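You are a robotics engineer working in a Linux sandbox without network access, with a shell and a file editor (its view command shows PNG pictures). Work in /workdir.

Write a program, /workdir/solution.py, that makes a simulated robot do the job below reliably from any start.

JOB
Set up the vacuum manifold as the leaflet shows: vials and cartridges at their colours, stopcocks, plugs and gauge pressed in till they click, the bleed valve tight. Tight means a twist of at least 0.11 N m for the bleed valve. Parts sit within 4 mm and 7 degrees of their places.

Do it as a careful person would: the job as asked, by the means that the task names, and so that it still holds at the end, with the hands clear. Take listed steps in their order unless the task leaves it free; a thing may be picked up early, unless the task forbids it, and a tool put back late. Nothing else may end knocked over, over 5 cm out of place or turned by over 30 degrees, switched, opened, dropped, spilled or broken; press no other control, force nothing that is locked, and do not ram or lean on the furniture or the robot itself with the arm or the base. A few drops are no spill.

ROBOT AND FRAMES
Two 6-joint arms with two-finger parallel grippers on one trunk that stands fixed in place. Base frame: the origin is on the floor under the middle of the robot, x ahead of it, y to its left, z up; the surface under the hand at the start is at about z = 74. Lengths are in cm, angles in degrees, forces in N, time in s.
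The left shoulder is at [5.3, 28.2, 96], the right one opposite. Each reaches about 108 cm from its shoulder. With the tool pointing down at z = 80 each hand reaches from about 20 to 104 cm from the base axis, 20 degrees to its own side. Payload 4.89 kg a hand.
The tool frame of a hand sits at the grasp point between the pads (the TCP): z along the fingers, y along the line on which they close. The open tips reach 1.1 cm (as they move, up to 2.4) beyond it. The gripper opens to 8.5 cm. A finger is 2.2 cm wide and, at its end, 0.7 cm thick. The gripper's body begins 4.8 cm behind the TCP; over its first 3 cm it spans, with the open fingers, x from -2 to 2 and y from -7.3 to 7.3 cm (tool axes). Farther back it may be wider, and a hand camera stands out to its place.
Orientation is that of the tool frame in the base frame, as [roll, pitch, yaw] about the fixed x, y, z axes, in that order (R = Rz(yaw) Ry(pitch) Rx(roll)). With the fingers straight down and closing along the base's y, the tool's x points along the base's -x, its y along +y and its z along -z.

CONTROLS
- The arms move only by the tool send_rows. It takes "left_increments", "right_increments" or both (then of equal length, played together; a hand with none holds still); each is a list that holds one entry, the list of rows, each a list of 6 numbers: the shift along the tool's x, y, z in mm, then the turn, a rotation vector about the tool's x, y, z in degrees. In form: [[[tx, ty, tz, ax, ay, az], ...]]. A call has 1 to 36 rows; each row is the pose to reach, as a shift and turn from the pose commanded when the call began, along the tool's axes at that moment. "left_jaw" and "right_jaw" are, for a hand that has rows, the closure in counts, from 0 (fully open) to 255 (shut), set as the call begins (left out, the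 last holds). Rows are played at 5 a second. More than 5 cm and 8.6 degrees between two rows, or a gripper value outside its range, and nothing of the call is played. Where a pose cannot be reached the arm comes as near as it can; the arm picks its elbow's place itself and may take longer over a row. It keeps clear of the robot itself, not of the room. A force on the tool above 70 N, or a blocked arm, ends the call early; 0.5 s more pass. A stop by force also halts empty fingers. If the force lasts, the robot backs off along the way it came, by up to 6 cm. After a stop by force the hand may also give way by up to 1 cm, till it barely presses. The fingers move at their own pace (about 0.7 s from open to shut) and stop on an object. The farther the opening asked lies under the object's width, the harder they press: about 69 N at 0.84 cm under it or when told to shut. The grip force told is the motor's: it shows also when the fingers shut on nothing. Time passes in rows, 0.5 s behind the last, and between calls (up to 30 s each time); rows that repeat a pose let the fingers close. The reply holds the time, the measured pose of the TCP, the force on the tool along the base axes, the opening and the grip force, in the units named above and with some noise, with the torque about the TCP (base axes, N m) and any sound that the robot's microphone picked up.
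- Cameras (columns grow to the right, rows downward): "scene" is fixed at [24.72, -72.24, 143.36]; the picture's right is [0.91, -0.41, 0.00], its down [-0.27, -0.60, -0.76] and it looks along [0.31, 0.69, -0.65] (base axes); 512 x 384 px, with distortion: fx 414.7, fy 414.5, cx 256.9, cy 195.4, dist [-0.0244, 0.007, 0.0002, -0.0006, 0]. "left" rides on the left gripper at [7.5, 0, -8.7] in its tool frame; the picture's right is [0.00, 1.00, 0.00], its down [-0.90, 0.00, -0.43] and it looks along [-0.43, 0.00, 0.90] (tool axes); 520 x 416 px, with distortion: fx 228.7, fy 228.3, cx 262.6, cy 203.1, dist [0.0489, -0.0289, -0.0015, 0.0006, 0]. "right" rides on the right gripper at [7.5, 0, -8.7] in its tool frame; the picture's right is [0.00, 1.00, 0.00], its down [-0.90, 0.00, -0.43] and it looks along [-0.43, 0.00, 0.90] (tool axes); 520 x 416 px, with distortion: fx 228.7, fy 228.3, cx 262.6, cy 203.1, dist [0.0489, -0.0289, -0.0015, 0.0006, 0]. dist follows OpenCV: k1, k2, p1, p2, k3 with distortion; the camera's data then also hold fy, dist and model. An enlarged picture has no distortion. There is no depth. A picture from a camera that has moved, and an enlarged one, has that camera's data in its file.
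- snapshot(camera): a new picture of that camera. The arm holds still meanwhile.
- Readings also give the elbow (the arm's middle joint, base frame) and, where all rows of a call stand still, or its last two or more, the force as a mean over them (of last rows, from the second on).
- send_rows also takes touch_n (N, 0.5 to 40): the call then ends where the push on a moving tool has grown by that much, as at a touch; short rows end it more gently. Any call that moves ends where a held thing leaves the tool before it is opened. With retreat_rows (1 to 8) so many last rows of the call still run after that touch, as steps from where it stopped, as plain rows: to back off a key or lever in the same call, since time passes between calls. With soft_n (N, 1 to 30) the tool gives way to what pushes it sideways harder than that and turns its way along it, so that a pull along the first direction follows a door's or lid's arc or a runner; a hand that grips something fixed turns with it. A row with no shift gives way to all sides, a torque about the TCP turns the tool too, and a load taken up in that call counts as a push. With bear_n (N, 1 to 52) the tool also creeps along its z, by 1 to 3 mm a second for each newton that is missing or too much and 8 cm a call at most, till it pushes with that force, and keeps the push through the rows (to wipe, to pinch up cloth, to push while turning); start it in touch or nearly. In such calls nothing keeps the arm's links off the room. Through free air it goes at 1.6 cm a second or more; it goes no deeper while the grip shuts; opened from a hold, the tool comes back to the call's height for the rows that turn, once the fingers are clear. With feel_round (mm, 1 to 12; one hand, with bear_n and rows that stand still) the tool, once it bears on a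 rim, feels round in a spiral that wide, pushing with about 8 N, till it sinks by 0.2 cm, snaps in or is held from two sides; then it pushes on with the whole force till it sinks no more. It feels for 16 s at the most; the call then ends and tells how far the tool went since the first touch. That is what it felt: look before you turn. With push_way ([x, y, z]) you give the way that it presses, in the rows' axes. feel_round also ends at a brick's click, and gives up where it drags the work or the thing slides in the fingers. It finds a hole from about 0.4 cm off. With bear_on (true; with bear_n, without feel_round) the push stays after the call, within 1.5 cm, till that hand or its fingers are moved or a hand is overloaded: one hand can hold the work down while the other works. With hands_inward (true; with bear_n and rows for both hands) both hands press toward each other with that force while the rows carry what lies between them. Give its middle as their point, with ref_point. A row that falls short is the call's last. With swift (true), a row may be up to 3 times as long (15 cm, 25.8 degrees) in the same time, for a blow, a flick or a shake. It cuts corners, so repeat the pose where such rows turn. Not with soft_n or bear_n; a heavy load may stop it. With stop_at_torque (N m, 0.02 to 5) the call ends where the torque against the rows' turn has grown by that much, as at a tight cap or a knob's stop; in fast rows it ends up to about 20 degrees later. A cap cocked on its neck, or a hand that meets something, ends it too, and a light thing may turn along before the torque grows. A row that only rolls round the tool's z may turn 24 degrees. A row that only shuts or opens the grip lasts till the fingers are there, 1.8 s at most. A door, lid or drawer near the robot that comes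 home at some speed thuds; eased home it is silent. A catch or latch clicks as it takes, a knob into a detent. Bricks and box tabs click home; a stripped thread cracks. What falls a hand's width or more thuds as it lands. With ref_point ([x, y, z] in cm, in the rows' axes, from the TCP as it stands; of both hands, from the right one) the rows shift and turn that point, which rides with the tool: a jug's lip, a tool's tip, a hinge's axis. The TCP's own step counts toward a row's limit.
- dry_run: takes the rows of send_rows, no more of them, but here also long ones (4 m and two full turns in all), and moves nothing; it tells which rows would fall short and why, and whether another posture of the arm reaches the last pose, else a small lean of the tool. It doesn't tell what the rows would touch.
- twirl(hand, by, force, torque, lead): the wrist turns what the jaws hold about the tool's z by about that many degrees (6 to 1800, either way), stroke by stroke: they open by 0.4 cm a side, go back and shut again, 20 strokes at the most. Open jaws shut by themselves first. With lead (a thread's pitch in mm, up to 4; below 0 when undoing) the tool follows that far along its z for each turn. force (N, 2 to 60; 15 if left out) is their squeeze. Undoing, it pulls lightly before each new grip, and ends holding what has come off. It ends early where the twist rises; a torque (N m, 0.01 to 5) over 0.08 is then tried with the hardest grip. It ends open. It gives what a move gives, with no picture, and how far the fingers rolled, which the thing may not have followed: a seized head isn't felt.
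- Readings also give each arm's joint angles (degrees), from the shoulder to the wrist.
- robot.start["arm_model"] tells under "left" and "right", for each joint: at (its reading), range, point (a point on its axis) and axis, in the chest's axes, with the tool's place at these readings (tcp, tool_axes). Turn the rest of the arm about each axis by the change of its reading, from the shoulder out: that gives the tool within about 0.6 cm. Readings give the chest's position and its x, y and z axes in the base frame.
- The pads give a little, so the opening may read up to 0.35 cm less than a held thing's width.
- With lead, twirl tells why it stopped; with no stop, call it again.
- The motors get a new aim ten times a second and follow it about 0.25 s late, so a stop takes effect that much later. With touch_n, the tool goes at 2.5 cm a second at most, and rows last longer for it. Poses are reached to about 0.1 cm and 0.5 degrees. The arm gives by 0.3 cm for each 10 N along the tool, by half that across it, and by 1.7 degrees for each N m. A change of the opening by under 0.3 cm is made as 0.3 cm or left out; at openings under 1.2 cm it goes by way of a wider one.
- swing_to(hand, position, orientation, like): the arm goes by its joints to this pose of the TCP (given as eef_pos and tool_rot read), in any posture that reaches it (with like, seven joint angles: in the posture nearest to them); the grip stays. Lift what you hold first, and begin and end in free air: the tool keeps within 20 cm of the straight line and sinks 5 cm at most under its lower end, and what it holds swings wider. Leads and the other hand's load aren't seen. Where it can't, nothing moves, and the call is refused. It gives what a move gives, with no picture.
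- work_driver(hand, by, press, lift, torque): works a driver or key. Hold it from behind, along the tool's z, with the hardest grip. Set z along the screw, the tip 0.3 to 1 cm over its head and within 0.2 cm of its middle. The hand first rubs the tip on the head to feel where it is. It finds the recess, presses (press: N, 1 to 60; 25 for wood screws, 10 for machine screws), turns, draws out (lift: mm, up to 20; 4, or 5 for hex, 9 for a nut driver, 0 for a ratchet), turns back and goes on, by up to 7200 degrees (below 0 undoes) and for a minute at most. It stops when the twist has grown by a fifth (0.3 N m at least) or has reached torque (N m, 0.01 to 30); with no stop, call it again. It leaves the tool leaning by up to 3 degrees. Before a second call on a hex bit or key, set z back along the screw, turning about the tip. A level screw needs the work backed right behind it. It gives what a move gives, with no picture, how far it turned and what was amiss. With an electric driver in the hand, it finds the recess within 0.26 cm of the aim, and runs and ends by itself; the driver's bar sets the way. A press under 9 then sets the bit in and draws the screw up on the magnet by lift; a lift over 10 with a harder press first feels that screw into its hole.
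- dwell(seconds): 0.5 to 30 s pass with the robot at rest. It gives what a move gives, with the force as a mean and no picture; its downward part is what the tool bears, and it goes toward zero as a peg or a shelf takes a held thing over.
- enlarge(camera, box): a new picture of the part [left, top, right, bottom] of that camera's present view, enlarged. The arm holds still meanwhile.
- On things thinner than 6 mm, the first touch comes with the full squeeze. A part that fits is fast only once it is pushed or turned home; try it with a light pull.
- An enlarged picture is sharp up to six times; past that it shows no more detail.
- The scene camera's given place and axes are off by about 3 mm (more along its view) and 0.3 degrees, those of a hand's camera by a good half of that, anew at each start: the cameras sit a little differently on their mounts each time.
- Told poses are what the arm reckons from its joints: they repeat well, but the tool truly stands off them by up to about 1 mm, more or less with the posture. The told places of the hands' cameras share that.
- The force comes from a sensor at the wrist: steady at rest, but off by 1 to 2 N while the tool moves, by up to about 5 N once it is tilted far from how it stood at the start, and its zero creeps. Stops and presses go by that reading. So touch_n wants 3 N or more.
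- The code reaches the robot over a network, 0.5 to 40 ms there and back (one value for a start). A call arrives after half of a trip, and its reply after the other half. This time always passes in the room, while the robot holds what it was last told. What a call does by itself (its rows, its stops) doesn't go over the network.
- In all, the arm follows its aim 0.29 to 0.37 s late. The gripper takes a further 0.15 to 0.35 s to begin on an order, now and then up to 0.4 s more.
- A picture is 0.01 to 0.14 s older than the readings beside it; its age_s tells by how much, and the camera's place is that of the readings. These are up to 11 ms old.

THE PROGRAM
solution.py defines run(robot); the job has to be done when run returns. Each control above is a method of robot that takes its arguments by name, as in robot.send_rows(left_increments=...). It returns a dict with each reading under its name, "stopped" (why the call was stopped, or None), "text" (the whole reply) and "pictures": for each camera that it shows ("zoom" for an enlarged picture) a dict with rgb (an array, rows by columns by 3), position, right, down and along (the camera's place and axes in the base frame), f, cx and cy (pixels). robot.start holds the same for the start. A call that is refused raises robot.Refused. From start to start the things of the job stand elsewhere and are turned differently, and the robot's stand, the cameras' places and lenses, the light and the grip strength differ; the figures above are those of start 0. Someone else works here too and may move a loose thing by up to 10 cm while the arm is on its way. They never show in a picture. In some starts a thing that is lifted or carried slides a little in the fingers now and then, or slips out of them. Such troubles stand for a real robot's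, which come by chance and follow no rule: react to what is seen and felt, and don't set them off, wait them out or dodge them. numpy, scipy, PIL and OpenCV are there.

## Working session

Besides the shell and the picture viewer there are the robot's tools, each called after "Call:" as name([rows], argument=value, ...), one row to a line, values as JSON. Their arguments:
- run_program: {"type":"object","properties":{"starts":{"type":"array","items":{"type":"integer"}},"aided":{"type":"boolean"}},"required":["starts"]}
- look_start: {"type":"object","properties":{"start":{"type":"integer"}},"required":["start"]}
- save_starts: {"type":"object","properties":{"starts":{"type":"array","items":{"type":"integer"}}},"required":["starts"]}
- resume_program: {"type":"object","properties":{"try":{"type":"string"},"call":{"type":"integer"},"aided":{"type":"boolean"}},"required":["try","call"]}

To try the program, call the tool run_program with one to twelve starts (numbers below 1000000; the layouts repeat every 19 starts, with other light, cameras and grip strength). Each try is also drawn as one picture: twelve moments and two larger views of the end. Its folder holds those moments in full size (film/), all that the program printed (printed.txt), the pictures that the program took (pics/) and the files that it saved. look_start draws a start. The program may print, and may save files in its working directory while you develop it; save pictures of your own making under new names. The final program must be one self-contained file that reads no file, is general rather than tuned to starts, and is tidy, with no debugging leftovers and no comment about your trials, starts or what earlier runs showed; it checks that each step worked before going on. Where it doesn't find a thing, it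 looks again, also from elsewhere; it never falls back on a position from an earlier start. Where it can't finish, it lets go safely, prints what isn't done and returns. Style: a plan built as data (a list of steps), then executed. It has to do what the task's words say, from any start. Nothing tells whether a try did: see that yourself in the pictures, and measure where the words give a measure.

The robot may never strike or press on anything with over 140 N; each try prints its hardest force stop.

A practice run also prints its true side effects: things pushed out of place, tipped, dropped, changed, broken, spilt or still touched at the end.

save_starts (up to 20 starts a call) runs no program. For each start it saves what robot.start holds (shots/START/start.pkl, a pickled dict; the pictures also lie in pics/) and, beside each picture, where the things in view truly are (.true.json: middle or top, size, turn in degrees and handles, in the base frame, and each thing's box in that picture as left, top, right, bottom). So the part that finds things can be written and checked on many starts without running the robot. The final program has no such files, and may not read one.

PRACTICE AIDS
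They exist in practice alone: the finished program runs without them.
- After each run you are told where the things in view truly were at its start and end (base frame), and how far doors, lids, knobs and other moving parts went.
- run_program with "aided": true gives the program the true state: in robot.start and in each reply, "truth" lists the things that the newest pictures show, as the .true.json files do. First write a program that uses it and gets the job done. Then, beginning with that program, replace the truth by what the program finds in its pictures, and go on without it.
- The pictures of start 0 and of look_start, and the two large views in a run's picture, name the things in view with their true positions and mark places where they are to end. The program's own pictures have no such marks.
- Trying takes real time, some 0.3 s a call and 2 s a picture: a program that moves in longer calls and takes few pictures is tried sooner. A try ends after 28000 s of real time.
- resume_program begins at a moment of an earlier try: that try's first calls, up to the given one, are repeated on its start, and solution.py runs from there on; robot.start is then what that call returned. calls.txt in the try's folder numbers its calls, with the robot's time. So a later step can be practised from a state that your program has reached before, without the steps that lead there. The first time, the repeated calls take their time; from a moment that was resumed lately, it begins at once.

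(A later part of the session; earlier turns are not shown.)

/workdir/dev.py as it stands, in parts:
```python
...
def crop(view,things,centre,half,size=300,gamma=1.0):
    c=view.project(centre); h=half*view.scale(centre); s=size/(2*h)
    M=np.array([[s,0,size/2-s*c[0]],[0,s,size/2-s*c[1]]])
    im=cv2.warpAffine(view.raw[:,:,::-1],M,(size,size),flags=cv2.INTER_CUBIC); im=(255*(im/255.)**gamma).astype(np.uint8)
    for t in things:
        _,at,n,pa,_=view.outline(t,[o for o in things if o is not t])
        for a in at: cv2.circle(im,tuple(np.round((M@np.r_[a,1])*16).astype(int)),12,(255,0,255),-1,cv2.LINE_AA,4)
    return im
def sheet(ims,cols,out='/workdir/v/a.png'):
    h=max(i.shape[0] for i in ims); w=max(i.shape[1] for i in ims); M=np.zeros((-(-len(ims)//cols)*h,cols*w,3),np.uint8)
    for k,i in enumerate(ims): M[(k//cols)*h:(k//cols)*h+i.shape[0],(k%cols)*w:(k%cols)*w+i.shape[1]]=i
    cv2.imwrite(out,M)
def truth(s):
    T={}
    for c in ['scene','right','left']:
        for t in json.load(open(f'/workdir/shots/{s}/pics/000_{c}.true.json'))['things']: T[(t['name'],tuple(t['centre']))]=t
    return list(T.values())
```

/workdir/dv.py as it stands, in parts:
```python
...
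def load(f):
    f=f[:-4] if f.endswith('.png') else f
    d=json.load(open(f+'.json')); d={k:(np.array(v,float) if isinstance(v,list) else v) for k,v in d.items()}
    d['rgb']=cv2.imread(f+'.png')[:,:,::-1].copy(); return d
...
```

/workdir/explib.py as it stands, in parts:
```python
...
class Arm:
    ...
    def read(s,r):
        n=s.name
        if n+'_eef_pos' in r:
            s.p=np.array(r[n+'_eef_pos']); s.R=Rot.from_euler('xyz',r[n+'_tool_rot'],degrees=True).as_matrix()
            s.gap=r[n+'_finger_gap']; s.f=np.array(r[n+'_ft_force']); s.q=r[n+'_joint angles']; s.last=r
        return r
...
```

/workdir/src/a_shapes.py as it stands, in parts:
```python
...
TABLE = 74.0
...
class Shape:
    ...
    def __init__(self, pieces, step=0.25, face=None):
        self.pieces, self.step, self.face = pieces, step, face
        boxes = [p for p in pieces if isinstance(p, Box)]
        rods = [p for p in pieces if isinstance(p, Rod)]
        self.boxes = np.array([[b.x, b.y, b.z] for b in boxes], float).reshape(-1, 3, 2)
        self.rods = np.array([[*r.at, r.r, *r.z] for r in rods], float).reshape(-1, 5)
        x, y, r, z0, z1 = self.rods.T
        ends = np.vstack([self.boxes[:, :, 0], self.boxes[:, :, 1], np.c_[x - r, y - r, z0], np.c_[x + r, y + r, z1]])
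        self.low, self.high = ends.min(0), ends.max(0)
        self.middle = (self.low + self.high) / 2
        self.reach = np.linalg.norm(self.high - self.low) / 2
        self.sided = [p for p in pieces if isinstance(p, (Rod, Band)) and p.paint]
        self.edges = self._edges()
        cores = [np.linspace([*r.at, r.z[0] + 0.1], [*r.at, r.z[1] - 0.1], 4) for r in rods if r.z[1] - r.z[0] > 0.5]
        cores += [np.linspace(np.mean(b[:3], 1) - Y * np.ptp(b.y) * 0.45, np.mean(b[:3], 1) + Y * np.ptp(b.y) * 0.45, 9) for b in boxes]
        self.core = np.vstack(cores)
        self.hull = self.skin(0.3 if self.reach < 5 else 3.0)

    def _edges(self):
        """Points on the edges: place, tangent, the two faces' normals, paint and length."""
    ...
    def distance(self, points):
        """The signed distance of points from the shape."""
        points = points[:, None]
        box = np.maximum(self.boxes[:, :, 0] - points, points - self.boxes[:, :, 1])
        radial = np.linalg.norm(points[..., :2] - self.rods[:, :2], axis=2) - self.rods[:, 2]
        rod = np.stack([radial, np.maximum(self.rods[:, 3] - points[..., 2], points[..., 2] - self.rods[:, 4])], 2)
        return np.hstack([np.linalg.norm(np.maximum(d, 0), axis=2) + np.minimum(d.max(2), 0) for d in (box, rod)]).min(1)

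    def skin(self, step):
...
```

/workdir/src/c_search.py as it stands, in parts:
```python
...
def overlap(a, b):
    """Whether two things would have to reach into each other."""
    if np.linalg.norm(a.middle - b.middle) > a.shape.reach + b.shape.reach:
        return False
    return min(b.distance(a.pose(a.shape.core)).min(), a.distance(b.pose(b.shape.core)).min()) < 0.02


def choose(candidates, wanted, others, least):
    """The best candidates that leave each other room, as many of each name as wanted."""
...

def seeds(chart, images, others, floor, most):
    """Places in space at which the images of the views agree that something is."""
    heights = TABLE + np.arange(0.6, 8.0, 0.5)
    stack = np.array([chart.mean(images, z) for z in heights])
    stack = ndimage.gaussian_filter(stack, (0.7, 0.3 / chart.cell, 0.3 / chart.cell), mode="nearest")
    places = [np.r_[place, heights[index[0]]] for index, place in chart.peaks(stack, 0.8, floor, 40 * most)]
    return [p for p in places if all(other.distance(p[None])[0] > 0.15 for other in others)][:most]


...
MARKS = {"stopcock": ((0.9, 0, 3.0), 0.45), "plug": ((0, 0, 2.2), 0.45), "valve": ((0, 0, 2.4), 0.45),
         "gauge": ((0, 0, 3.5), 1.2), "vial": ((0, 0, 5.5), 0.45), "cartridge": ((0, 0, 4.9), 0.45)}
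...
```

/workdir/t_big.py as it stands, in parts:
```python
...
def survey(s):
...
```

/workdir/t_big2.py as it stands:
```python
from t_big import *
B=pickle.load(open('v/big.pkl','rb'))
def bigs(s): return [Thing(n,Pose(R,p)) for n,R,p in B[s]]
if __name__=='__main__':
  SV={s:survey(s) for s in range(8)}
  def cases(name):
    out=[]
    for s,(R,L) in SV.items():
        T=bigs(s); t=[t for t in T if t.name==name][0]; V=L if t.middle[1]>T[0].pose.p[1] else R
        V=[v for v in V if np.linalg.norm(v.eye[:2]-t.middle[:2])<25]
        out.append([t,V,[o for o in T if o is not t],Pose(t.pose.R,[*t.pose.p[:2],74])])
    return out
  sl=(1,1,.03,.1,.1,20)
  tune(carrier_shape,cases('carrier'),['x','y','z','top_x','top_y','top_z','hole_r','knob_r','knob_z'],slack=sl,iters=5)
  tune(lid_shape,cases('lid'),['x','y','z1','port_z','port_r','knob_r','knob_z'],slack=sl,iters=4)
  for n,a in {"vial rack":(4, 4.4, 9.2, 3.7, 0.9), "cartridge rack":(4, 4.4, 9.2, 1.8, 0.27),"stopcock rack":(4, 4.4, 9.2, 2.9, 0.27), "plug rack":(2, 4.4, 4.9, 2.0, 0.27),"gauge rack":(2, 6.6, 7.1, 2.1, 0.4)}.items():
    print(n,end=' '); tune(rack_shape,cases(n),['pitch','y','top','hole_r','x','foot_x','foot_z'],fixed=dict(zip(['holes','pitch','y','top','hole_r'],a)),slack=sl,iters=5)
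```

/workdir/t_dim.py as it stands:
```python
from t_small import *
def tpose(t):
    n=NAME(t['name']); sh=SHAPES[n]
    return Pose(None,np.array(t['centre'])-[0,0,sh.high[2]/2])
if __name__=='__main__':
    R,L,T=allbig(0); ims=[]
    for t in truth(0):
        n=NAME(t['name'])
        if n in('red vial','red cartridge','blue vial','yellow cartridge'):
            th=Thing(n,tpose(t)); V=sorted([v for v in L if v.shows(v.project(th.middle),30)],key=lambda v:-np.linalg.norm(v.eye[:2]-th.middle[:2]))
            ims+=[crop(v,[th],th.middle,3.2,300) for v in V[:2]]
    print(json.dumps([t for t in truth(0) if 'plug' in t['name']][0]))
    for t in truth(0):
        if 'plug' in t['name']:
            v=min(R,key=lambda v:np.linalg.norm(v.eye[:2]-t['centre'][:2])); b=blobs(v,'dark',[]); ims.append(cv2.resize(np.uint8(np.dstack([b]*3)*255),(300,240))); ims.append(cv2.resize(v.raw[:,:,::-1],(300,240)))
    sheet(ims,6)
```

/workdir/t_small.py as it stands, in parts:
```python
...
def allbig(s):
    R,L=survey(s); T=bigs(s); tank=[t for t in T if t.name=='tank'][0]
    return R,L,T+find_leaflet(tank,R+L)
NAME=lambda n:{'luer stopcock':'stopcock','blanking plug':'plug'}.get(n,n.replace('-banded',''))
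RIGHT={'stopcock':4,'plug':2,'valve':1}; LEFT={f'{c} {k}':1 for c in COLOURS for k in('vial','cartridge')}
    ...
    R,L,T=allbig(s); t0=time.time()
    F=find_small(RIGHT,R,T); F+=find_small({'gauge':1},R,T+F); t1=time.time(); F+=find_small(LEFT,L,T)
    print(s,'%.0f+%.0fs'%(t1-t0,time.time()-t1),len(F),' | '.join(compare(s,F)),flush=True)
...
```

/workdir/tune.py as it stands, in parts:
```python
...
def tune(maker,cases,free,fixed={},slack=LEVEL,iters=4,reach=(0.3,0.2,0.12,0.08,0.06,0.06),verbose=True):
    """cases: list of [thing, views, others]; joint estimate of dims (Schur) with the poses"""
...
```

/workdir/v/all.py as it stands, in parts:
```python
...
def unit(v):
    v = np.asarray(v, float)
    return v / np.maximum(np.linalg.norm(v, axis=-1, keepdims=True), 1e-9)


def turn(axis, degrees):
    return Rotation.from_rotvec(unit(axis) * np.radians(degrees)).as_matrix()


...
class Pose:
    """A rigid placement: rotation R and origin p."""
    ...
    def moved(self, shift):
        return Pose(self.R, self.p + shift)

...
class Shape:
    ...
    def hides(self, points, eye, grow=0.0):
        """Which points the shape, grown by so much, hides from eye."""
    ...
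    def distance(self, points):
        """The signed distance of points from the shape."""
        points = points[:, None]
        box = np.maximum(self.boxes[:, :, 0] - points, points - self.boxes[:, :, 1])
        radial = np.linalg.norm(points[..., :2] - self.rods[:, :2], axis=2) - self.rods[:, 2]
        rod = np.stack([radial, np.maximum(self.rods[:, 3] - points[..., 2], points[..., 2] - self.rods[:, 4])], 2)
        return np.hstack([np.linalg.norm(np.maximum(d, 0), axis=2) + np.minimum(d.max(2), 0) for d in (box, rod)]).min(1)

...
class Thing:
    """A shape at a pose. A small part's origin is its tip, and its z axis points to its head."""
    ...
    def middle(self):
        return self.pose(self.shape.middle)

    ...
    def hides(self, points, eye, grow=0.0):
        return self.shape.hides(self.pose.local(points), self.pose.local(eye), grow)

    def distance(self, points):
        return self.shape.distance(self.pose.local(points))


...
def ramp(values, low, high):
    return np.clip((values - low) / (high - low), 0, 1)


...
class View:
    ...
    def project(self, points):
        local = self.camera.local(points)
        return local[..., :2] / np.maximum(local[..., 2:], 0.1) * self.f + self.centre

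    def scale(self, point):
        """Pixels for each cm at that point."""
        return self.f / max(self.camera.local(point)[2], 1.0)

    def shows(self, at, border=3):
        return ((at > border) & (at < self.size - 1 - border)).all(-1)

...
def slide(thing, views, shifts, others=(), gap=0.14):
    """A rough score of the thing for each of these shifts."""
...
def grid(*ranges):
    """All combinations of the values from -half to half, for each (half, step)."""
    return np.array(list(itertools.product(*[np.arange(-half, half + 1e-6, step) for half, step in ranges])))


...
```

View /workdir/v/a.png

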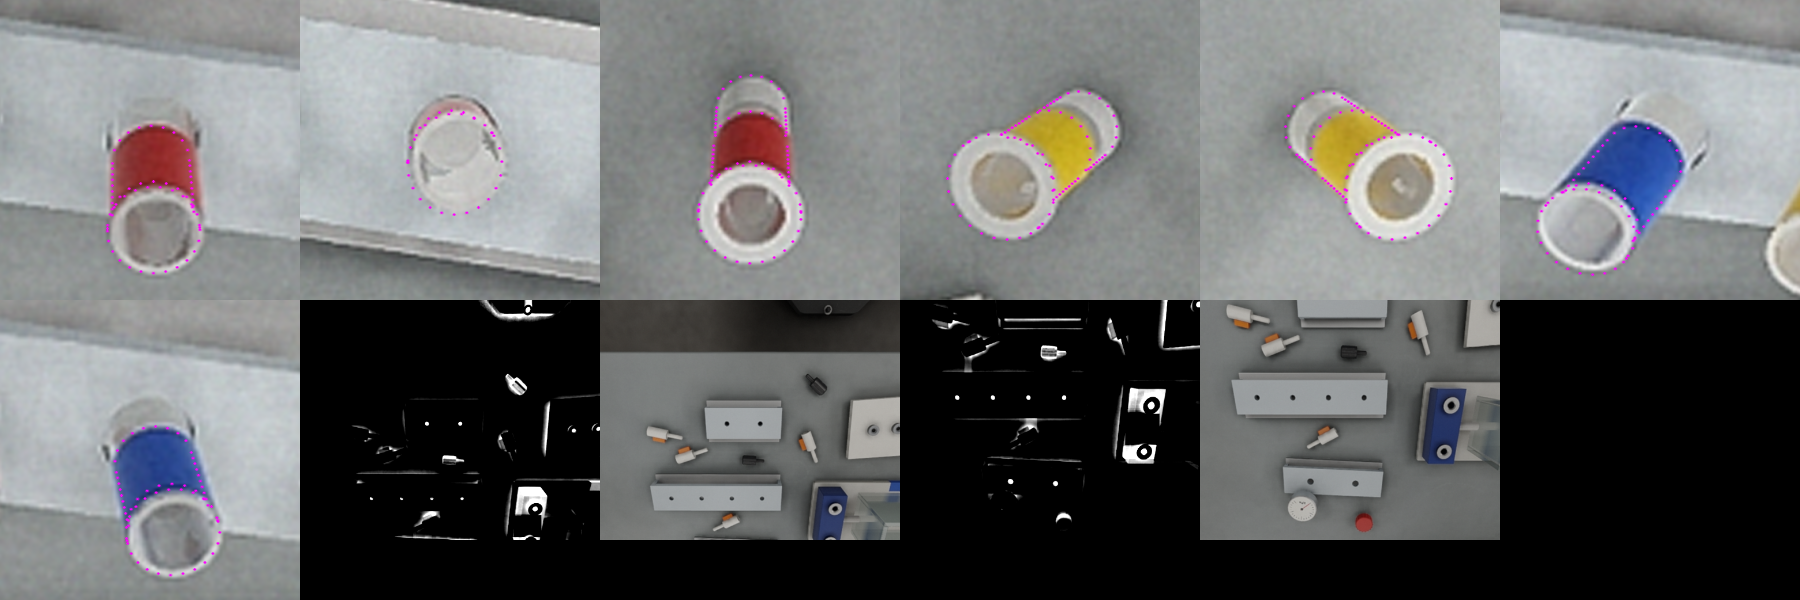

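```bash
cd /workdir && python3 - <<'E'
s=open('src/c_search.py').read()
s=s[:s.index("def seeds(")]
s+='''MARKS = {"stopcock": ((0.9, 0, 3.0), 0.4), "plug": ((0, 0, 2.2), 0.4), "valve": ((0, 0, 2.4), 0.4),
         "gauge": ((0, 0, 3.5), 1.4), "vial": ((0, 0, 5.5), 0.6), "cartridge": ((0, 0, 4.9), 0.6)}


def paint_of(name):
    return {"stopcock": "orange", "valve": "red", "plug": "dark", "gauge": "detail"}.get(name, name.split()[0])


def spots(view, paint):
    """The places in a view that stand out by a paint, as strength and direction."""
    cm = view.scale(np.r_[view.eye[:2], TABLE])
    light = view.map("light")
    if paint == "detail":
        gx, gy = (cv2.Sobel(light, cv2.CV_32F, *order) / 4 for order in ((1, 0), (0, 1)))
        xx, yy, xy = (cv2.GaussianBlur(np.float32(a * b / (gx * gx + gy * gy + 0.15 ** 2)), (0, 0), 1.2 * cm)
                      for a, b in ((gx, gx), (gy, gy), (gx, gy)))
        image = 4 * (xx + yy - np.hypot(xx - yy, 2 * xy))
    elif paint == "dark":
        around = cv2.morphologyEx(light, cv2.MORPH_CLOSE, np.ones((int(2.4 * cm) | 1,) * 2, np.uint8))
        ground = np.percentile(light, 60)
        image = ramp(np.minimum(around, ground) - light, 0.8, 2.0) * (around > ground - 1.2) * (1 - view.map("colour"))
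        image = cv2.GaussianBlur(np.float32(image), (0, 0), 0.5 * cm) ** 2
    else:
        image = cv2.GaussianBlur(view.map(paint), (0, 0), 0.4 * cm)
    peaks = np.argwhere((image == ndimage.maximum_filter(image, int(1.5 * cm) | 1)) & (image > 0.12))
    return [(image[row, column], view.camera.R @ unit(np.r_[([column, row] - view.centre) / view.f, 1]))
            for row, column in peaks if view.shows(np.array([column, row]), 0.5 * cm)]


def attitudes(kind, tilts):
    """Rotations in which a part may rest, with its axis tilted so far from the vertical."""
    result = []
    for tilt in tilts:
        upright = tilt in (0, 180)
        rolls = (0,) if kind != "stopcock" else range(0, 360, 30) if upright else (-70, 70, 180)
        result += [turn(Z, yaw) @ turn(Y, tilt) @ turn(Z, roll)
                   for yaw in ((0,) if upright else range(0, 360, 15)) for roll in rolls]
    return result


def guess(name, eye, ray, views, others, stances):
    """The likeliest pose of a part whose marked piece lies on the ray from eye."""
    thing = Thing(name, Pose())
    mark, wide = MARKS[thing.kind]
    spot = eye + ray * (TABLE + 2 - eye[2]) / ray[2]
    views = sorted((v for v in views if v.shows(v.project(spot), 10)), key=lambda v: np.linalg.norm(v.eye - eye))[:4]
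    others = [o for o in others if o.distance(spot[None])[0] < 10]
    shifts = grid((wide, 0.2), (wide, 0.2), (0.5, 0.5)) @ np.array([X, Y, ray / ray[2]])
    ranked = []
    for tilts, lift in stances:
        for R in attitudes(thing.kind, tilts):
            height = TABLE + lift + (R @ mark)[2] - (thing.shape.hull @ R[2]).min()
            pose = Pose(R, eye + ray * (height - eye[2]) / ray[2] - R @ mark)
            scores = slide(thing.at(pose), views, shifts, others)
            ranked.append((scores.max(), pose.moved(shifts[scores.argmax()])))
    ranked.sort(key=lambda pair: -pair[0])
    fitted = [fit(thing.at(pose), views, others, reaches=(0.3, 0.2, 0.12, 0.08)) for _, pose in ranked[:3]]
    return [t for t in fitted if t.pose(t.shape.hull)[:, 2].min() > TABLE - 0.5]


USUAL = (((0, 90, 180), 0.4),)
UNUSUAL = (((30, 55, 72, 108, 125), 0.4), ((0, 72, 90, 108), 1.8), ((90,), 3.2))


def find_small(wanted, views, others):
    """Finds small parts, however they rest; wanted says how many there are of each name."""
    solid = [o for o in others if o.kind != "rack"]
    found, candidates = [], []
    for paint in dict.fromkeys(paint_of(name) for name in wanted):
        rays = sorted(((strength, view.eye, ray) for view in views for strength, ray in spots(view, paint)),
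                      key=lambda r: -r[0])
        for stances, patience in ((USUAL, 14), (UNUSUAL, 4)):
            for _, eye, ray in rays:
                names = [n for n in wanted if paint_of(n) == paint and sum(t.name == n for t in found) < wanted[n]]
                foot = (eye + ray * (TABLE - eye[2]) / ray[2])[None]
                if names and patience and not any(t.hides(foot, eye, 0.3)[0] for t in solid + found):
                    new = [t for name in names for t in guess(name, eye, ray, views, [*others, *found], stances)]
                    sure = choose(new, dict.fromkeys(names, 1), [*others, *found], 0.65)[:1]
                    found, candidates, patience = found + sure, candidates + new, patience - (not sure)
    missing = {name: count - sum(t.name == name for t in found) for name, count in wanted.items()}
    return found + choose(candidates, missing, [*others, *found], 0.42)
'''
open('src/c_search.py','w').write(s)
E
export OMP_NUM_THREADS=1; (python3 t_small.py a 0 1 2 3 > v/o1.txt 2>&1 &  python3 t_small.py b 4 5 6 7 > v/o2.txt 2>&1; wait); cat v/o1.txt v/o2.txt
```

```text
0 16+8s 16 valve d-1.0 m0.94 tilt2 z1.5 | gauge d-1.0 m0.56 tilt4 z2.1 | red vial d3.0 m0.78 tilt90 z1.6 | yellow vial d3.3 m0.82 tilt89 z1.9 | green vial d3.3 m0.69 tilt73 z1.4 | blue vial d3.1 m0.56 tilt75 z1.6 | MISS red vial [56.4, 26.8, 78.2] tilt 0 | MISS yellow vial [57.6, 35.6, 78.2] tilt 0 | MISS green vial [55.7, 22.5, 78.2] tilt 0 | MISS blue vial [57.0, 31.2, 78.2] tilt 0
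1 13+5s 14 stopcock d0.9 m0.87 tilt84 z1.5 | valve d-1.0 m0.99 tilt1 z1.7 | stopcock d2.1 m0.59 tilt88 z0.7 | gauge d-1.0 m0.45 tilt89 z1.9 | red vial d2.9 m0.69 tilt83 z1.7 | yellow vial d4.3 m0.93 tilt92 z1.4 | green vial d2.9 m0.65 tilt91 z1.8 | blue vial d2.9 m0.75 tilt85 z1.8 | MISS red vial [64.2, 24.6, 78.2] tilt 0 | MISS yellow vial [64.9, 33.4, 78.2] tilt 0 | MISS green vial [63.9, 20.2, 78.2] tilt 0 | MISS green cartridge [91.1, 21.4, 77.7] tilt 0 | MISS blue vial [64.6, 29.0, 78.2] tilt 0 | MISS blue cartridge [76.8, 22.8, 78.5] tilt 0 | MISS stopcock [70.1, -42.8, 75.1] tilt 90
2 24+8s 12 valve d-1.0 m0.97 tilt1 z1.6 | stopcock d0.3 m0.47 tilt99 z1.2 | plug d45.0 m0.43 tilt90 z0.4 | red vial d3.0 m0.72 tilt83 z1.7 | green vial d2.6 m0.94 tilt91 z2.2 | blue vial d2.9 m0.76 tilt84 z1.7 | yellow vial d3.0 m0.63 tilt84 z1.7 | MISS red vial [64.9, 30.9, 78.2] tilt 0 | MISS yellow vial [65.5, 39.6, 78.2] tilt 0 | MISS yellow cartridge [84.6, 21.5, 78.5] tilt 0 | MISS green vial [64.6, 26.5, 78.2] tilt 0 | MISS blue vial [65.2, 35.3, 78.2] tilt 0 | MISS stopcock [64.2, -25.8, 77.2] tilt 0 | MISS stopcock [64.4, -34.6, 77.2] tilt 0 | MISS plug [63.9, -15.5, 74.7] tilt 90
3 13+6s 16 stopcock d1.9 m0.87 tilt90 z1.7 | valve d-1.0 m0.96 tilt6 z1.6 | plug d44.9 m0.46 tilt92 z0.3 | plug d38.7 m0.46 tilt74 z0.9 | gauge d-1.0 m0.57 tilt86 z2.8 | red vial d2.9 m0.84 tilt88 z1.9 | green vial d3.4 m0.83 tilt110 z2.3 | blue vial d3.9 m0.87 tilt90 z0.8 | yellow vial d2.4 m0.58 tilt85 z1.9 | MISS red vial [55.3, 33.8, 78.2] tilt 0 | MISS yellow vial [55.6, 42.6, 78.2] tilt 0 | MISS green vial [55.2, 29.4, 78.2] tilt 0 | MISS blue vial [55.4, 38.2, 78.2] tilt 0 | MISS stopcock [54.5, -21.7, 77.2] tilt 0 | MISS plug [43.8, -10.8, 74.7] tilt 90 | MISS plug [40.3, -27.2, 74.7] tilt 90
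4 17+6s 15 valve d-1.0 m0.95 tilt2 z1.6 | stopcock d0.0 m0.52 tilt87 z0.6 | gauge d-1.0 m0.46 tilt35 z2.2 | red vial d3.7 m0.85 tilt87 z0.9 | green vial d3.5 m0.86 tilt91 z1.8 | blue cartridge d21.2 m0.69 tilt89 z2.2 | blue vial d3.4 m0.78 tilt87 z1.3 | MISS red vial [58.6, 17.4, 78.2] tilt 0 | MISS yellow vial [57.8, 26.2, 78.2] tilt 0 | MISS green vial [59.0, 13.0, 78.2] tilt 0 | MISS blue vial [58.2, 21.8, 78.2] tilt 0 | MISS blue cartridge [79.8, 18.4, 77.7] tilt 0
5 18+5s 15 valve d-1.0 m0.98 tilt3 z1.6 | gauge d-1.0 m0.52 tilt90 z2.1 | red vial d3.0 m0.76 tilt75 z1.4 | yellow vial d2.9 m0.74 tilt76 z1.5 | green vial d3.0 m0.77 tilt76 z1.5 | blue vial d4.3 m0.91 tilt92 z1.3 | MISS red vial [55.8, 27.8, 78.2] tilt 0 | MISS yellow vial [55.8, 36.6, 78.2] tilt 0 | MISS green vial [55.8, 23.4, 78.2] tilt 0 | MISS blue vial [55.8, 32.2, 78.2] tilt 0 | MISS plug [50.5, -26.8, 74.7] tilt 90
6 16+5s 16 stopcock d1.6 m0.71 tilt91 z1.8 | valve d-1.0 m0.96 tilt3 z1.6 | gauge d-1.0 m0.54 tilt46 z1.5 | red vial d3.5 m0.76 tilt89 z1.9 | green vial d2.1 m0.80 tilt90 z2.4 | blue vial d3.3 m0.59 tilt84 z1.0 | yellow vial d3.1 m0.61 tilt95 z1.2 | MISS red vial [54.2, 18.2, 78.2] tilt 0 | MISS yellow vial [53.6, 27.0, 78.2] tilt 0 | MISS green vial [54.5, 13.8, 78.2] tilt 0 | MISS blue vial [53.9, 22.6, 78.2] tilt 0 | MISS stopcock [56.9, -45.5, 77.2] tilt 0
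7 16+10s 16 valve d-1.0 m0.95 tilt5 z1.6 | gauge d-1.0 m0.43 tilt92 z2.1 | yellow vial d2.8 m0.94 tilt82 z1.8 | green vial d3.1 m0.68 tilt79 z1.6 | blue vial d3.5 m0.75 tilt90 z1.8 | red vial d3.2 m0.48 tilt99 z1.9 | MISS red vial [58.8, 24.3, 78.2] tilt 0 | MISS yellow vial [60.5, 32.9, 78.2] tilt 0 | MISS green vial [58.0, 20.0, 78.2] tilt 0 | MISS blue vial [59.6, 28.6, 78.2] tilt 0
```

```bash
cd /workdir && python3 - <<'E'
s=open('src/c_search.py').read()
s=s.replace('''    return min(b.distance(a.pose(a.shape.core)).min(), a.distance(b.pose(b.shape.core)).min()) < 0.02
''','''    small, large = sorted((a, b), key=lambda thing: thing.shape.reach)
    return large.distance(small.pose(small.shape.core)).min() < 0.02
''')
open('src/c_search.py','w').write(s)
s=open('src/a_shapes.py').read()
s=s.replace('''        return np.hstack([np.linalg.norm(np.maximum(d, 0), axis=2) + np.minimum(d.max(2), 0) for d in (box, rod)]).min(1)
''','''        solid = np.hstack([np.linalg.norm(np.maximum(d, 0), axis=2) + np.minimum(d.max(2), 0) for d in (box, rod)]).min(1)
        for hole in self.holes:
            inside = hole.r + 0.1 - np.linalg.norm(points[:, 0, :2] - hole.at, axis=1)
            solid = np.maximum(solid, np.minimum(inside, points[:, 0, 2]))
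        return solid
''')
s=s.replace('''        self.edges = self._edges()
''','''        self.holes = [p for p in pieces if isinstance(p, Disc) and p.paint == "dark"]
        self.edges = self._edges()
''')
open('src/a_shapes.py','w').write(s)
E
cat > t_g.py <<'E'
from t_small import *
ims=[]
for s in (0,1,2,3,4,5,6,14):
    R,L,T=allbig(s)
    rays=sorted(((st,v,r) for v in R for st,r in spots(v,'detail')),key=lambda r:-r[0])
    solid=[o for o in T if o.kind!='rack']; out=[]
    for st,v,r in rays:
        foot=(v.eye+r*(TABLE-v.eye[2])/r[2])[None]
        if not any(t.hides(foot,v.eye,.3)[0] for t in solid): out.append((st,v,v.eye+r*(TABLE+2.5-v.eye[2])/r[2]))
    print(s,[(round(float(a),2),np.round(p[:2]).astype(int).tolist()) for a,v,p in out[:7]])
    ims+=[crop(v,[],p,4,200) for a,v,p in out[:4]]
sheet(ims,8)
E
python3 t_g.py
```

```text
0 [(2.18, [49, -32]), (2.04, [49, -21]), (1.89, [71, -35]), (1.75, [71, -32]), (1.62, [59, -22]), (1.62, [48, -33]), (1.61, [71, -21])]
1 [(2.27, [63, -38]), (2.04, [63, -38]), (1.97, [63, -36]), (1.89, [63, -37]), (1.79, [64, -37]), (1.72, [88, 14]), (1.67, [64, -37])]
2 [(2.44, [69, -29]), (2.14, [69, -30]), (2.03, [67, -37]), (1.95, [71, -31]), (1.91, [63, -19]), (1.9, [63, -19]), (1.88, [66, -19])]
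3 [(2.1, [49, -17]), (1.89, [77, -30]), (1.81, [78, -33]), (1.8, [78, -20]), (1.77, [56, -14]), (1.75, [55, -33]), (1.74, [78, -33])]
4 [(2.44, [66, -47]), (2.25, [68, -45]), (2.22, [65, -47]), (2.18, [67, -44]), (2.16, [66, -45]), (1.96, [70, -32]), (1.83, [57, 10])]
5 [(2.44, [49, -21]), (2.37, [49, -32]), (2.18, [52, -38]), (1.99, [70, -21]), (1.83, [54, -38]), (1.82, [70, -36]), (1.73, [59, -21])]
6 [(1.98, [48, -32]), (1.92, [51, -41]), (1.89, [51, -38]), (1.89, [49, -42]), (1.89, [80, -40]), (1.85, [69, 10]), (1.85, [79, -40])]
14 [(2.15, [48, -30]), (2.13, [65, -22]), (2.08, [63, -21]), (2.06, [69, -32]), (2.02, [64, -21]), (2.0, [64, -22]), (1.98, [62, -22])]
```

View /workdir/v/a.png

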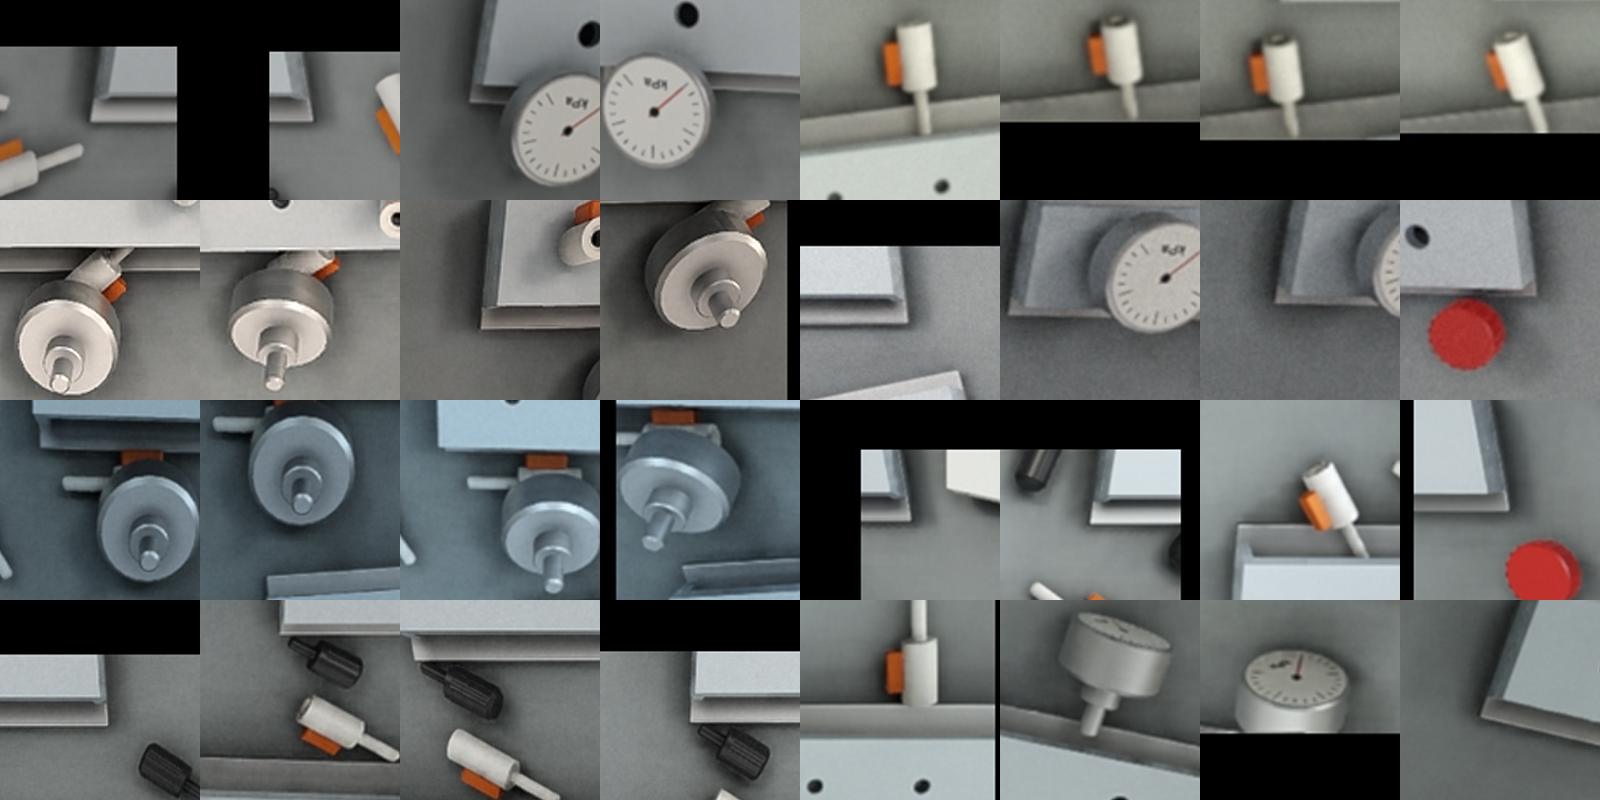

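```bash
cd /workdir && python3 - <<'E'
s=open('src/c_search.py').read()
s=s[:s.index("def spots(")]
s+='''def spots(view, paint, known):
    """The places in a view that stand out by a paint, or by edges that no known thing has: strength and direction."""
    cm = view.scale(np.r_[view.eye[:2], TABLE])
    light = view.map("light")
    if paint == "detail":
        covered = np.zeros(light.shape, np.uint8)
        for thing in known:
            cv2.fillConvexPoly(covered, cv2.convexHull(np.int32(view.project(thing.pose(thing.shape.hull)))), 1)
        gx, gy = (cv2.Sobel(light, cv2.CV_32F, *order) / 4 for order in ((1, 0), (0, 1)))
        weight = (1 - cv2.dilate(covered, np.ones((int(0.8 * cm) | 1,) * 2))) / (gx * gx + gy * gy + 0.2 ** 2)
        xx, yy, xy = (cv2.GaussianBlur(np.float32(a * b * weight), (0, 0), 1.4 * cm, borderType=cv2.BORDER_CONSTANT)
                      for a, b in ((gx, gx), (gy, gy), (gx, gy)))
        image = 4 * (xx + yy - np.hypot(xx - yy, 2 * xy))
    elif paint == "dark":
        around = cv2.morphologyEx(light, cv2.MORPH_CLOSE, np.ones((int(3.4 * cm) | 1,) * 2, np.uint8))
        ground = np.percentile(light, 60)
        image = ramp(np.minimum(around, ground) - light, 0.7, 2.2) * (around > ground - 1.2) * (1 - view.map("blue"))
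        image = cv2.GaussianBlur(np.float32(image), (0, 0), 0.5 * cm) ** 2
    else:
        image = cv2.GaussianBlur(view.map(paint), (0, 0), 0.4 * cm)
    peaks = np.argwhere((image == ndimage.maximum_filter(image, int(1.5 * cm) | 1)) & (image > 0.1))
    return [(image[row, column], view.camera.R @ unit(np.r_[([column, row] - view.centre) / view.f, 1]))
            for row, column in peaks if view.shows(np.array([column, row]), 0.5 * cm)]


def attitudes(kind, tilts):
    """Rotations in which a part may rest, with its axis tilted so far from the vertical."""
    result = []
    for tilt in tilts:
        upright = tilt in (0, 180)
        rolls = (0,) if kind != "stopcock" else range(0, 360, 30) if upright else (-70, 70, 180)
        result += [turn(Z, yaw) @ turn(Y, tilt) @ turn(Z, roll)
                   for yaw in ((0,) if upright else range(0, 360, 15)) for roll in rolls]
    return result


def best_of(name, poses, shifts, views, others):
    """The part, fitted from those of the poses that suit the views best."""
    thing = Thing(name, poses[0])
    views = sorted((v for v in views if v.shows(v.project(thing.middle), 10)),
                   key=lambda v: np.linalg.norm(v.eye - thing.middle))[:5]
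    others = [o for o in others if o.distance(thing.middle[None])[0] < 12]
    ranked = []
    for pose in poses:
        scores = slide(thing.at(pose), views, shifts, others)
        ranked.append((scores.max(), pose.moved(shifts[scores.argmax()])))
    ranked.sort(key=lambda pair: -pair[0])
    fitted = [fit(thing.at(pose), views, others, reaches=(0.3, 0.2, 0.12, 0.08)) for _, pose in ranked[:3]]
    return [t for t in fitted if t.pose(t.shape.hull)[:, 2].min() > TABLE - 0.4]


def on_ray(name, eye, ray, stances, views, others):
    """Candidates for a part whose marked piece lies on the ray from eye."""
    kind = name.split()[-1]
    mark, wide = MARKS[kind]
    poses = []
    for tilts, lift in stances:
        for R in attitudes(kind, tilts):
            height = TABLE + lift + (R @ mark)[2] - (SHAPES[name].hull @ R[2]).min()
            poses.append(Pose(R, eye + ray * (height - eye[2]) / ray[2] - R @ mark))
    shifts = grid((wide, 0.2), (wide, 0.2), (0.5, 0.5)) @ np.array([X, Y, ray / ray[2]])
    return best_of(name, poses, shifts, views, others)


def in_racks(names, views, others):
    """Candidates for parts that stand in their racks."""
    candidates = []
    for name, rack in itertools.product(names, others):
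        kind = name.split()[-1]
        if rack.name == kind.replace("valve", "gauge") + " rack":
            for hole in rack.shape.holes:
                poses = [Pose(R, rack.pose([*hole.at, 0.65])) for R in attitudes(kind, (0,))]
                candidates += best_of(name, poses, grid((0.15, 0.15), (0.15, 0.15), (0.2, 0.2)), views, others)
    return candidates


USUAL = (((0, 90, 180), 0.4),)
UNUSUAL = (((30, 55, 72, 108, 125, 155), 0.4), ((0, 72, 90, 108), 1.8), ((90,), 3.2))


def find_small(wanted, views, others):
    """Finds small parts, however they rest; wanted says how many there are of each name."""
    candidates = in_racks(wanted, views, others)
    found = choose(candidates, wanted, others, 0.6)

    def missing():
        return {name: count - sum(t.name == name for t in found) for name, count in wanted.items()}

    solid = [o for o in others if o.kind != "rack"]
    for paint in dict.fromkeys(paint_of(name) for name in wanted):
        rays = sorted(((strength, view.eye, ray) for view in views for strength, ray in spots(view, paint, [*others, *found])),
                      key=lambda r: -r[0])
        for stances, patience in ((USUAL, 12), (UNUSUAL, 4)):
            for _, eye, ray in rays:
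                names = [name for name, count in missing().items() if count and paint_of(name) == paint]
                foot = (eye + ray * (TABLE - eye[2]) / ray[2])[None]
                if names and patience and not any(t.hides(foot, eye, 0.3)[0] for t in solid + found):
                    new = [t for name in names for t in on_ray(name, eye, ray, stances, views, [*others, *found])]
                    sure = choose(new, missing(), [*others, *found], 0.65)[:1]
                    found, candidates, patience = found + sure, candidates + new, patience - (not sure)
    return found + choose(candidates, missing(), [*others, *found], 0.42)
'''
open('src/c_search.py','w').write(s)
s=open('t_small.py').read()
s=s.replace("F=find_small(RIGHT,R,T); F+=find_small({'gauge':1},R,T+F);","F=find_small({**RIGHT,'gauge':1},R,T);")
open('t_small.py','w').write(s)
E
export OMP_NUM_THREADS=1; (python3 t_small.py a 0 1 2 3 > v/o1.txt 2>&1 &  python3 t_small.py b 4 5 6 7 > v/o2.txt 2>&1; wait); cat v/o1.txt v/o2.txt
```

```text
0 14+10s 14 valve d-1.0 m0.95 tilt2 z1.5 | gauge d-1.0 m0.55 tilt4 z2.1 | red cartridge d0.4 m0.85 tilt1 z4.1 | yellow vial d3.3 m0.82 tilt89 z1.9 | green vial d0.1 m0.51 tilt1 z4.3 | red vial d0.2 m0.50 tilt1 z4.3 | MISS yellow vial [57.6, 35.6, 78.2] tilt 0 | MISS plug [41.4, -17.7, 74.7] tilt 90 | MISS plug [51.7, -25.7, 74.7] tilt 90
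1 6+2s 15 valve d-1.0 m0.99 tilt1 z1.7 | gauge d-1.0 m0.56 tilt12 z2.4 | yellow vial d4.3 m0.93 tilt92 z1.4 | green vial d2.9 m0.65 tilt91 z1.8 | blue vial d2.9 m0.75 tilt85 z1.8 | green cartridge d27.2 m0.45 tilt1 z4.7 | MISS yellow vial [64.9, 33.4, 78.2] tilt 0 | MISS green vial [63.9, 20.2, 78.2] tilt 0 | MISS green cartridge [91.1, 21.4, 77.7] tilt 0 | MISS blue vial [64.6, 29.0, 78.2] tilt 0 | MISS stopcock [70.1, -42.8, 75.1] tilt 90
2 15+4s 16 valve d-1.0 m0.97 tilt1 z1.6 | gauge d-1.0 m0.66 tilt155 z3.0 | stopcock d0.3 m0.47 tilt99 z1.2 | plug d45.0 m0.43 tilt91 z0.4 | yellow vial d2.5 m0.77 tilt90 z2.4 | MISS yellow vial [65.5, 39.6, 78.2] tilt 0 | MISS plug [63.9, -15.5, 74.7] tilt 90
3 7+5s 16 valve d-1.0 m0.96 tilt6 z1.6 | gauge d-1.0 m0.56 tilt4 z2.8 | plug d38.7 m0.46 tilt74 z0.9 | red vial d2.9 m0.84 tilt88 z1.9 | yellow vial d2.8 m0.67 tilt89 z1.6 | green vial d3.4 m0.83 tilt110 z2.3 | blue vial d3.9 m0.87 tilt90 z0.8 | MISS red vial [55.3, 33.8, 78.2] tilt 0 | MISS yellow vial [55.6, 42.6, 78.2] tilt 0 | MISS green vial [55.2, 29.4, 78.2] tilt 0 | MISS blue vial [55.4, 38.2, 78.2] tilt 0 | MISS plug [40.3, -27.2, 74.7] tilt 90
4 17+1s 16 plug d46.6 m0.65 tilt81 z0.5 | valve d-1.0 m0.95 tilt2 z1.6 | gauge d-1.0 m0.62 tilt156 z3.0 | MISS plug [46.2, -36.8, 74.7] tilt 90
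5 10+1s 16 valve d-1.0 m0.98 tilt3 z1.6 | gauge d-1.0 m0.52 tilt22 z2.4
6 10+4s 16 valve d-1.0 m0.96 tilt3 z1.6 | gauge d-1.0 m0.52 tilt51 z2.0 | red vial d3.5 m0.76 tilt89 z1.9 | green vial d2.1 m0.80 tilt90 z2.4 | MISS red vial [54.2, 18.2, 78.2] tilt 0 | MISS green vial [54.5, 13.8, 78.2] tilt 0
7 14+5s 16 valve d-1.0 m0.95 tilt5 z1.6 | gauge d-1.0 m0.57 tilt1 z2.2 | yellow vial d2.8 m0.94 tilt82 z1.8 | green vial d3.1 m0.68 tilt79 z1.6 | MISS yellow vial [60.5, 32.9, 78.2] tilt 0 | MISS green vial [58.0, 20.0, 78.2] tilt 0
```

```bash
cd /workdir && cat > t_dim2.py <<'E'
from t_dim import *
C={k:[] for k in('vial','cartridge','stopcock','plug','valve','gauge')}
for s in range(8):
    R,L=survey(s); A=[Thing(n,Pose(r,p)) for n,r,p in pickle.load(open(f'v/all{s}.pkl','rb'))]
    big=[t for t in A if t.shape.reach>5]
    near=lambda V,t:[v for v in V if v.shows(v.project(t.middle),20)]
    for t in truth(s):
        n=NAME(t['name'])
        if n.split()[-1] in('vial','cartridge') and t['tilt']==0 and s<5:
            th=Thing(n,tpose(t)); C[th.kind].append([th,near(L,th),big,th.pose])
    for t in A:
        if t.kind in('stopcock','plug') and any(NAME(u['name'])==t.name and np.linalg.norm(t.middle-u['centre'])<.3 for u in truth(s)) and s<6: C[t.kind].append([t,near(R,t),big])
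        if t.kind=='valve': p=Pose(None,[*t.middle[:2],74 if t.middle[2]<75.9 else 74.7]); C['valve'].append([t.at(p),near(R,t),big,p])
        if t.kind=='gauge' and s in(0,2,3,4,7): C['gauge'].append([t,near(R,t),[o for o in A if o is not t]])
UP=(1,1,.04,.5,.5,1)
pv=tune(vial_shape,C['vial'],['r','band0','band1','lip_r','top'],slack=UP)
pc=tune(cartridge_shape,C['cartridge'],['tip','r','band0','band1','flange_r','top','packing'],slack=UP)
ps=tune(stopcock_shape,C['stopcock'],['stem','stem_r','r','lever_x','lever_y','lever0','lever1'],slack=FREE)
pp=tune(plug_shape,C['plug'],['stem','stem_r','r'],slack=FREE)
pa=tune(valve_shape,C['valve'],['neck','r','top'],slack=UP)
pg=tune(gauge_shape,C['gauge'],['stem','stem_r','neck','neck_r','r','dial_r'],slack=FREE,iters=6,reach=(.4,.3,.2,.15,.1,.08))
ims=[]
for k in C:
    for c in C[k][:3] if k!='gauge' else C[k]:
        v=max(c[1],key=lambda v:np.linalg.norm(v.eye[:2]-c[0].middle[:2])); ims.append(crop(v,[c[0]],c[0].middle,3 if k!='plug' else 2,220))
sheet(ims,7)
E
python3 t_dim2.py
```

```text
vial_shape r=0.872(0.005) band0=4.349(0.023) band1=7.136(0.021) lip_r=0.886(0.004) top=7.355(0.018) match 0.59 min 0.42
cartridge_shape tip=1.049(0.033) r=0.788(0.005) band0=3.508(0.026) band1=6.498(0.026) flange_r=1.014(0.004) top=7.254(0.018) packing=2.148(0.258) match 0.77 min 0.00
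stopcock_shape stem=2.130(0.011) stem_r=0.249(0.003) r=0.649(0.003) lever_x=1.224(0.008) lever_y=0.261(0.016) lever0=2.422(0.014) lever1=4.060(0.013) match 0.86 min 0.52
plug_shape stem=1.253(0.038) stem_r=0.250(0.010) r=0.686(0.007) match 0.68 min 0.58
valve_shape neck=1.766(0.032) r=1.293(0.006) top=3.013(0.029) match 0.99 min 0.97
gauge_shape stem=1.555(0.064) stem_r=0.357(0.017) neck=2.337(0.041) neck_r=0.738(0.024) r=1.954(0.011) dial_r=1.952(0.015) match 0.71 min 0.66
```

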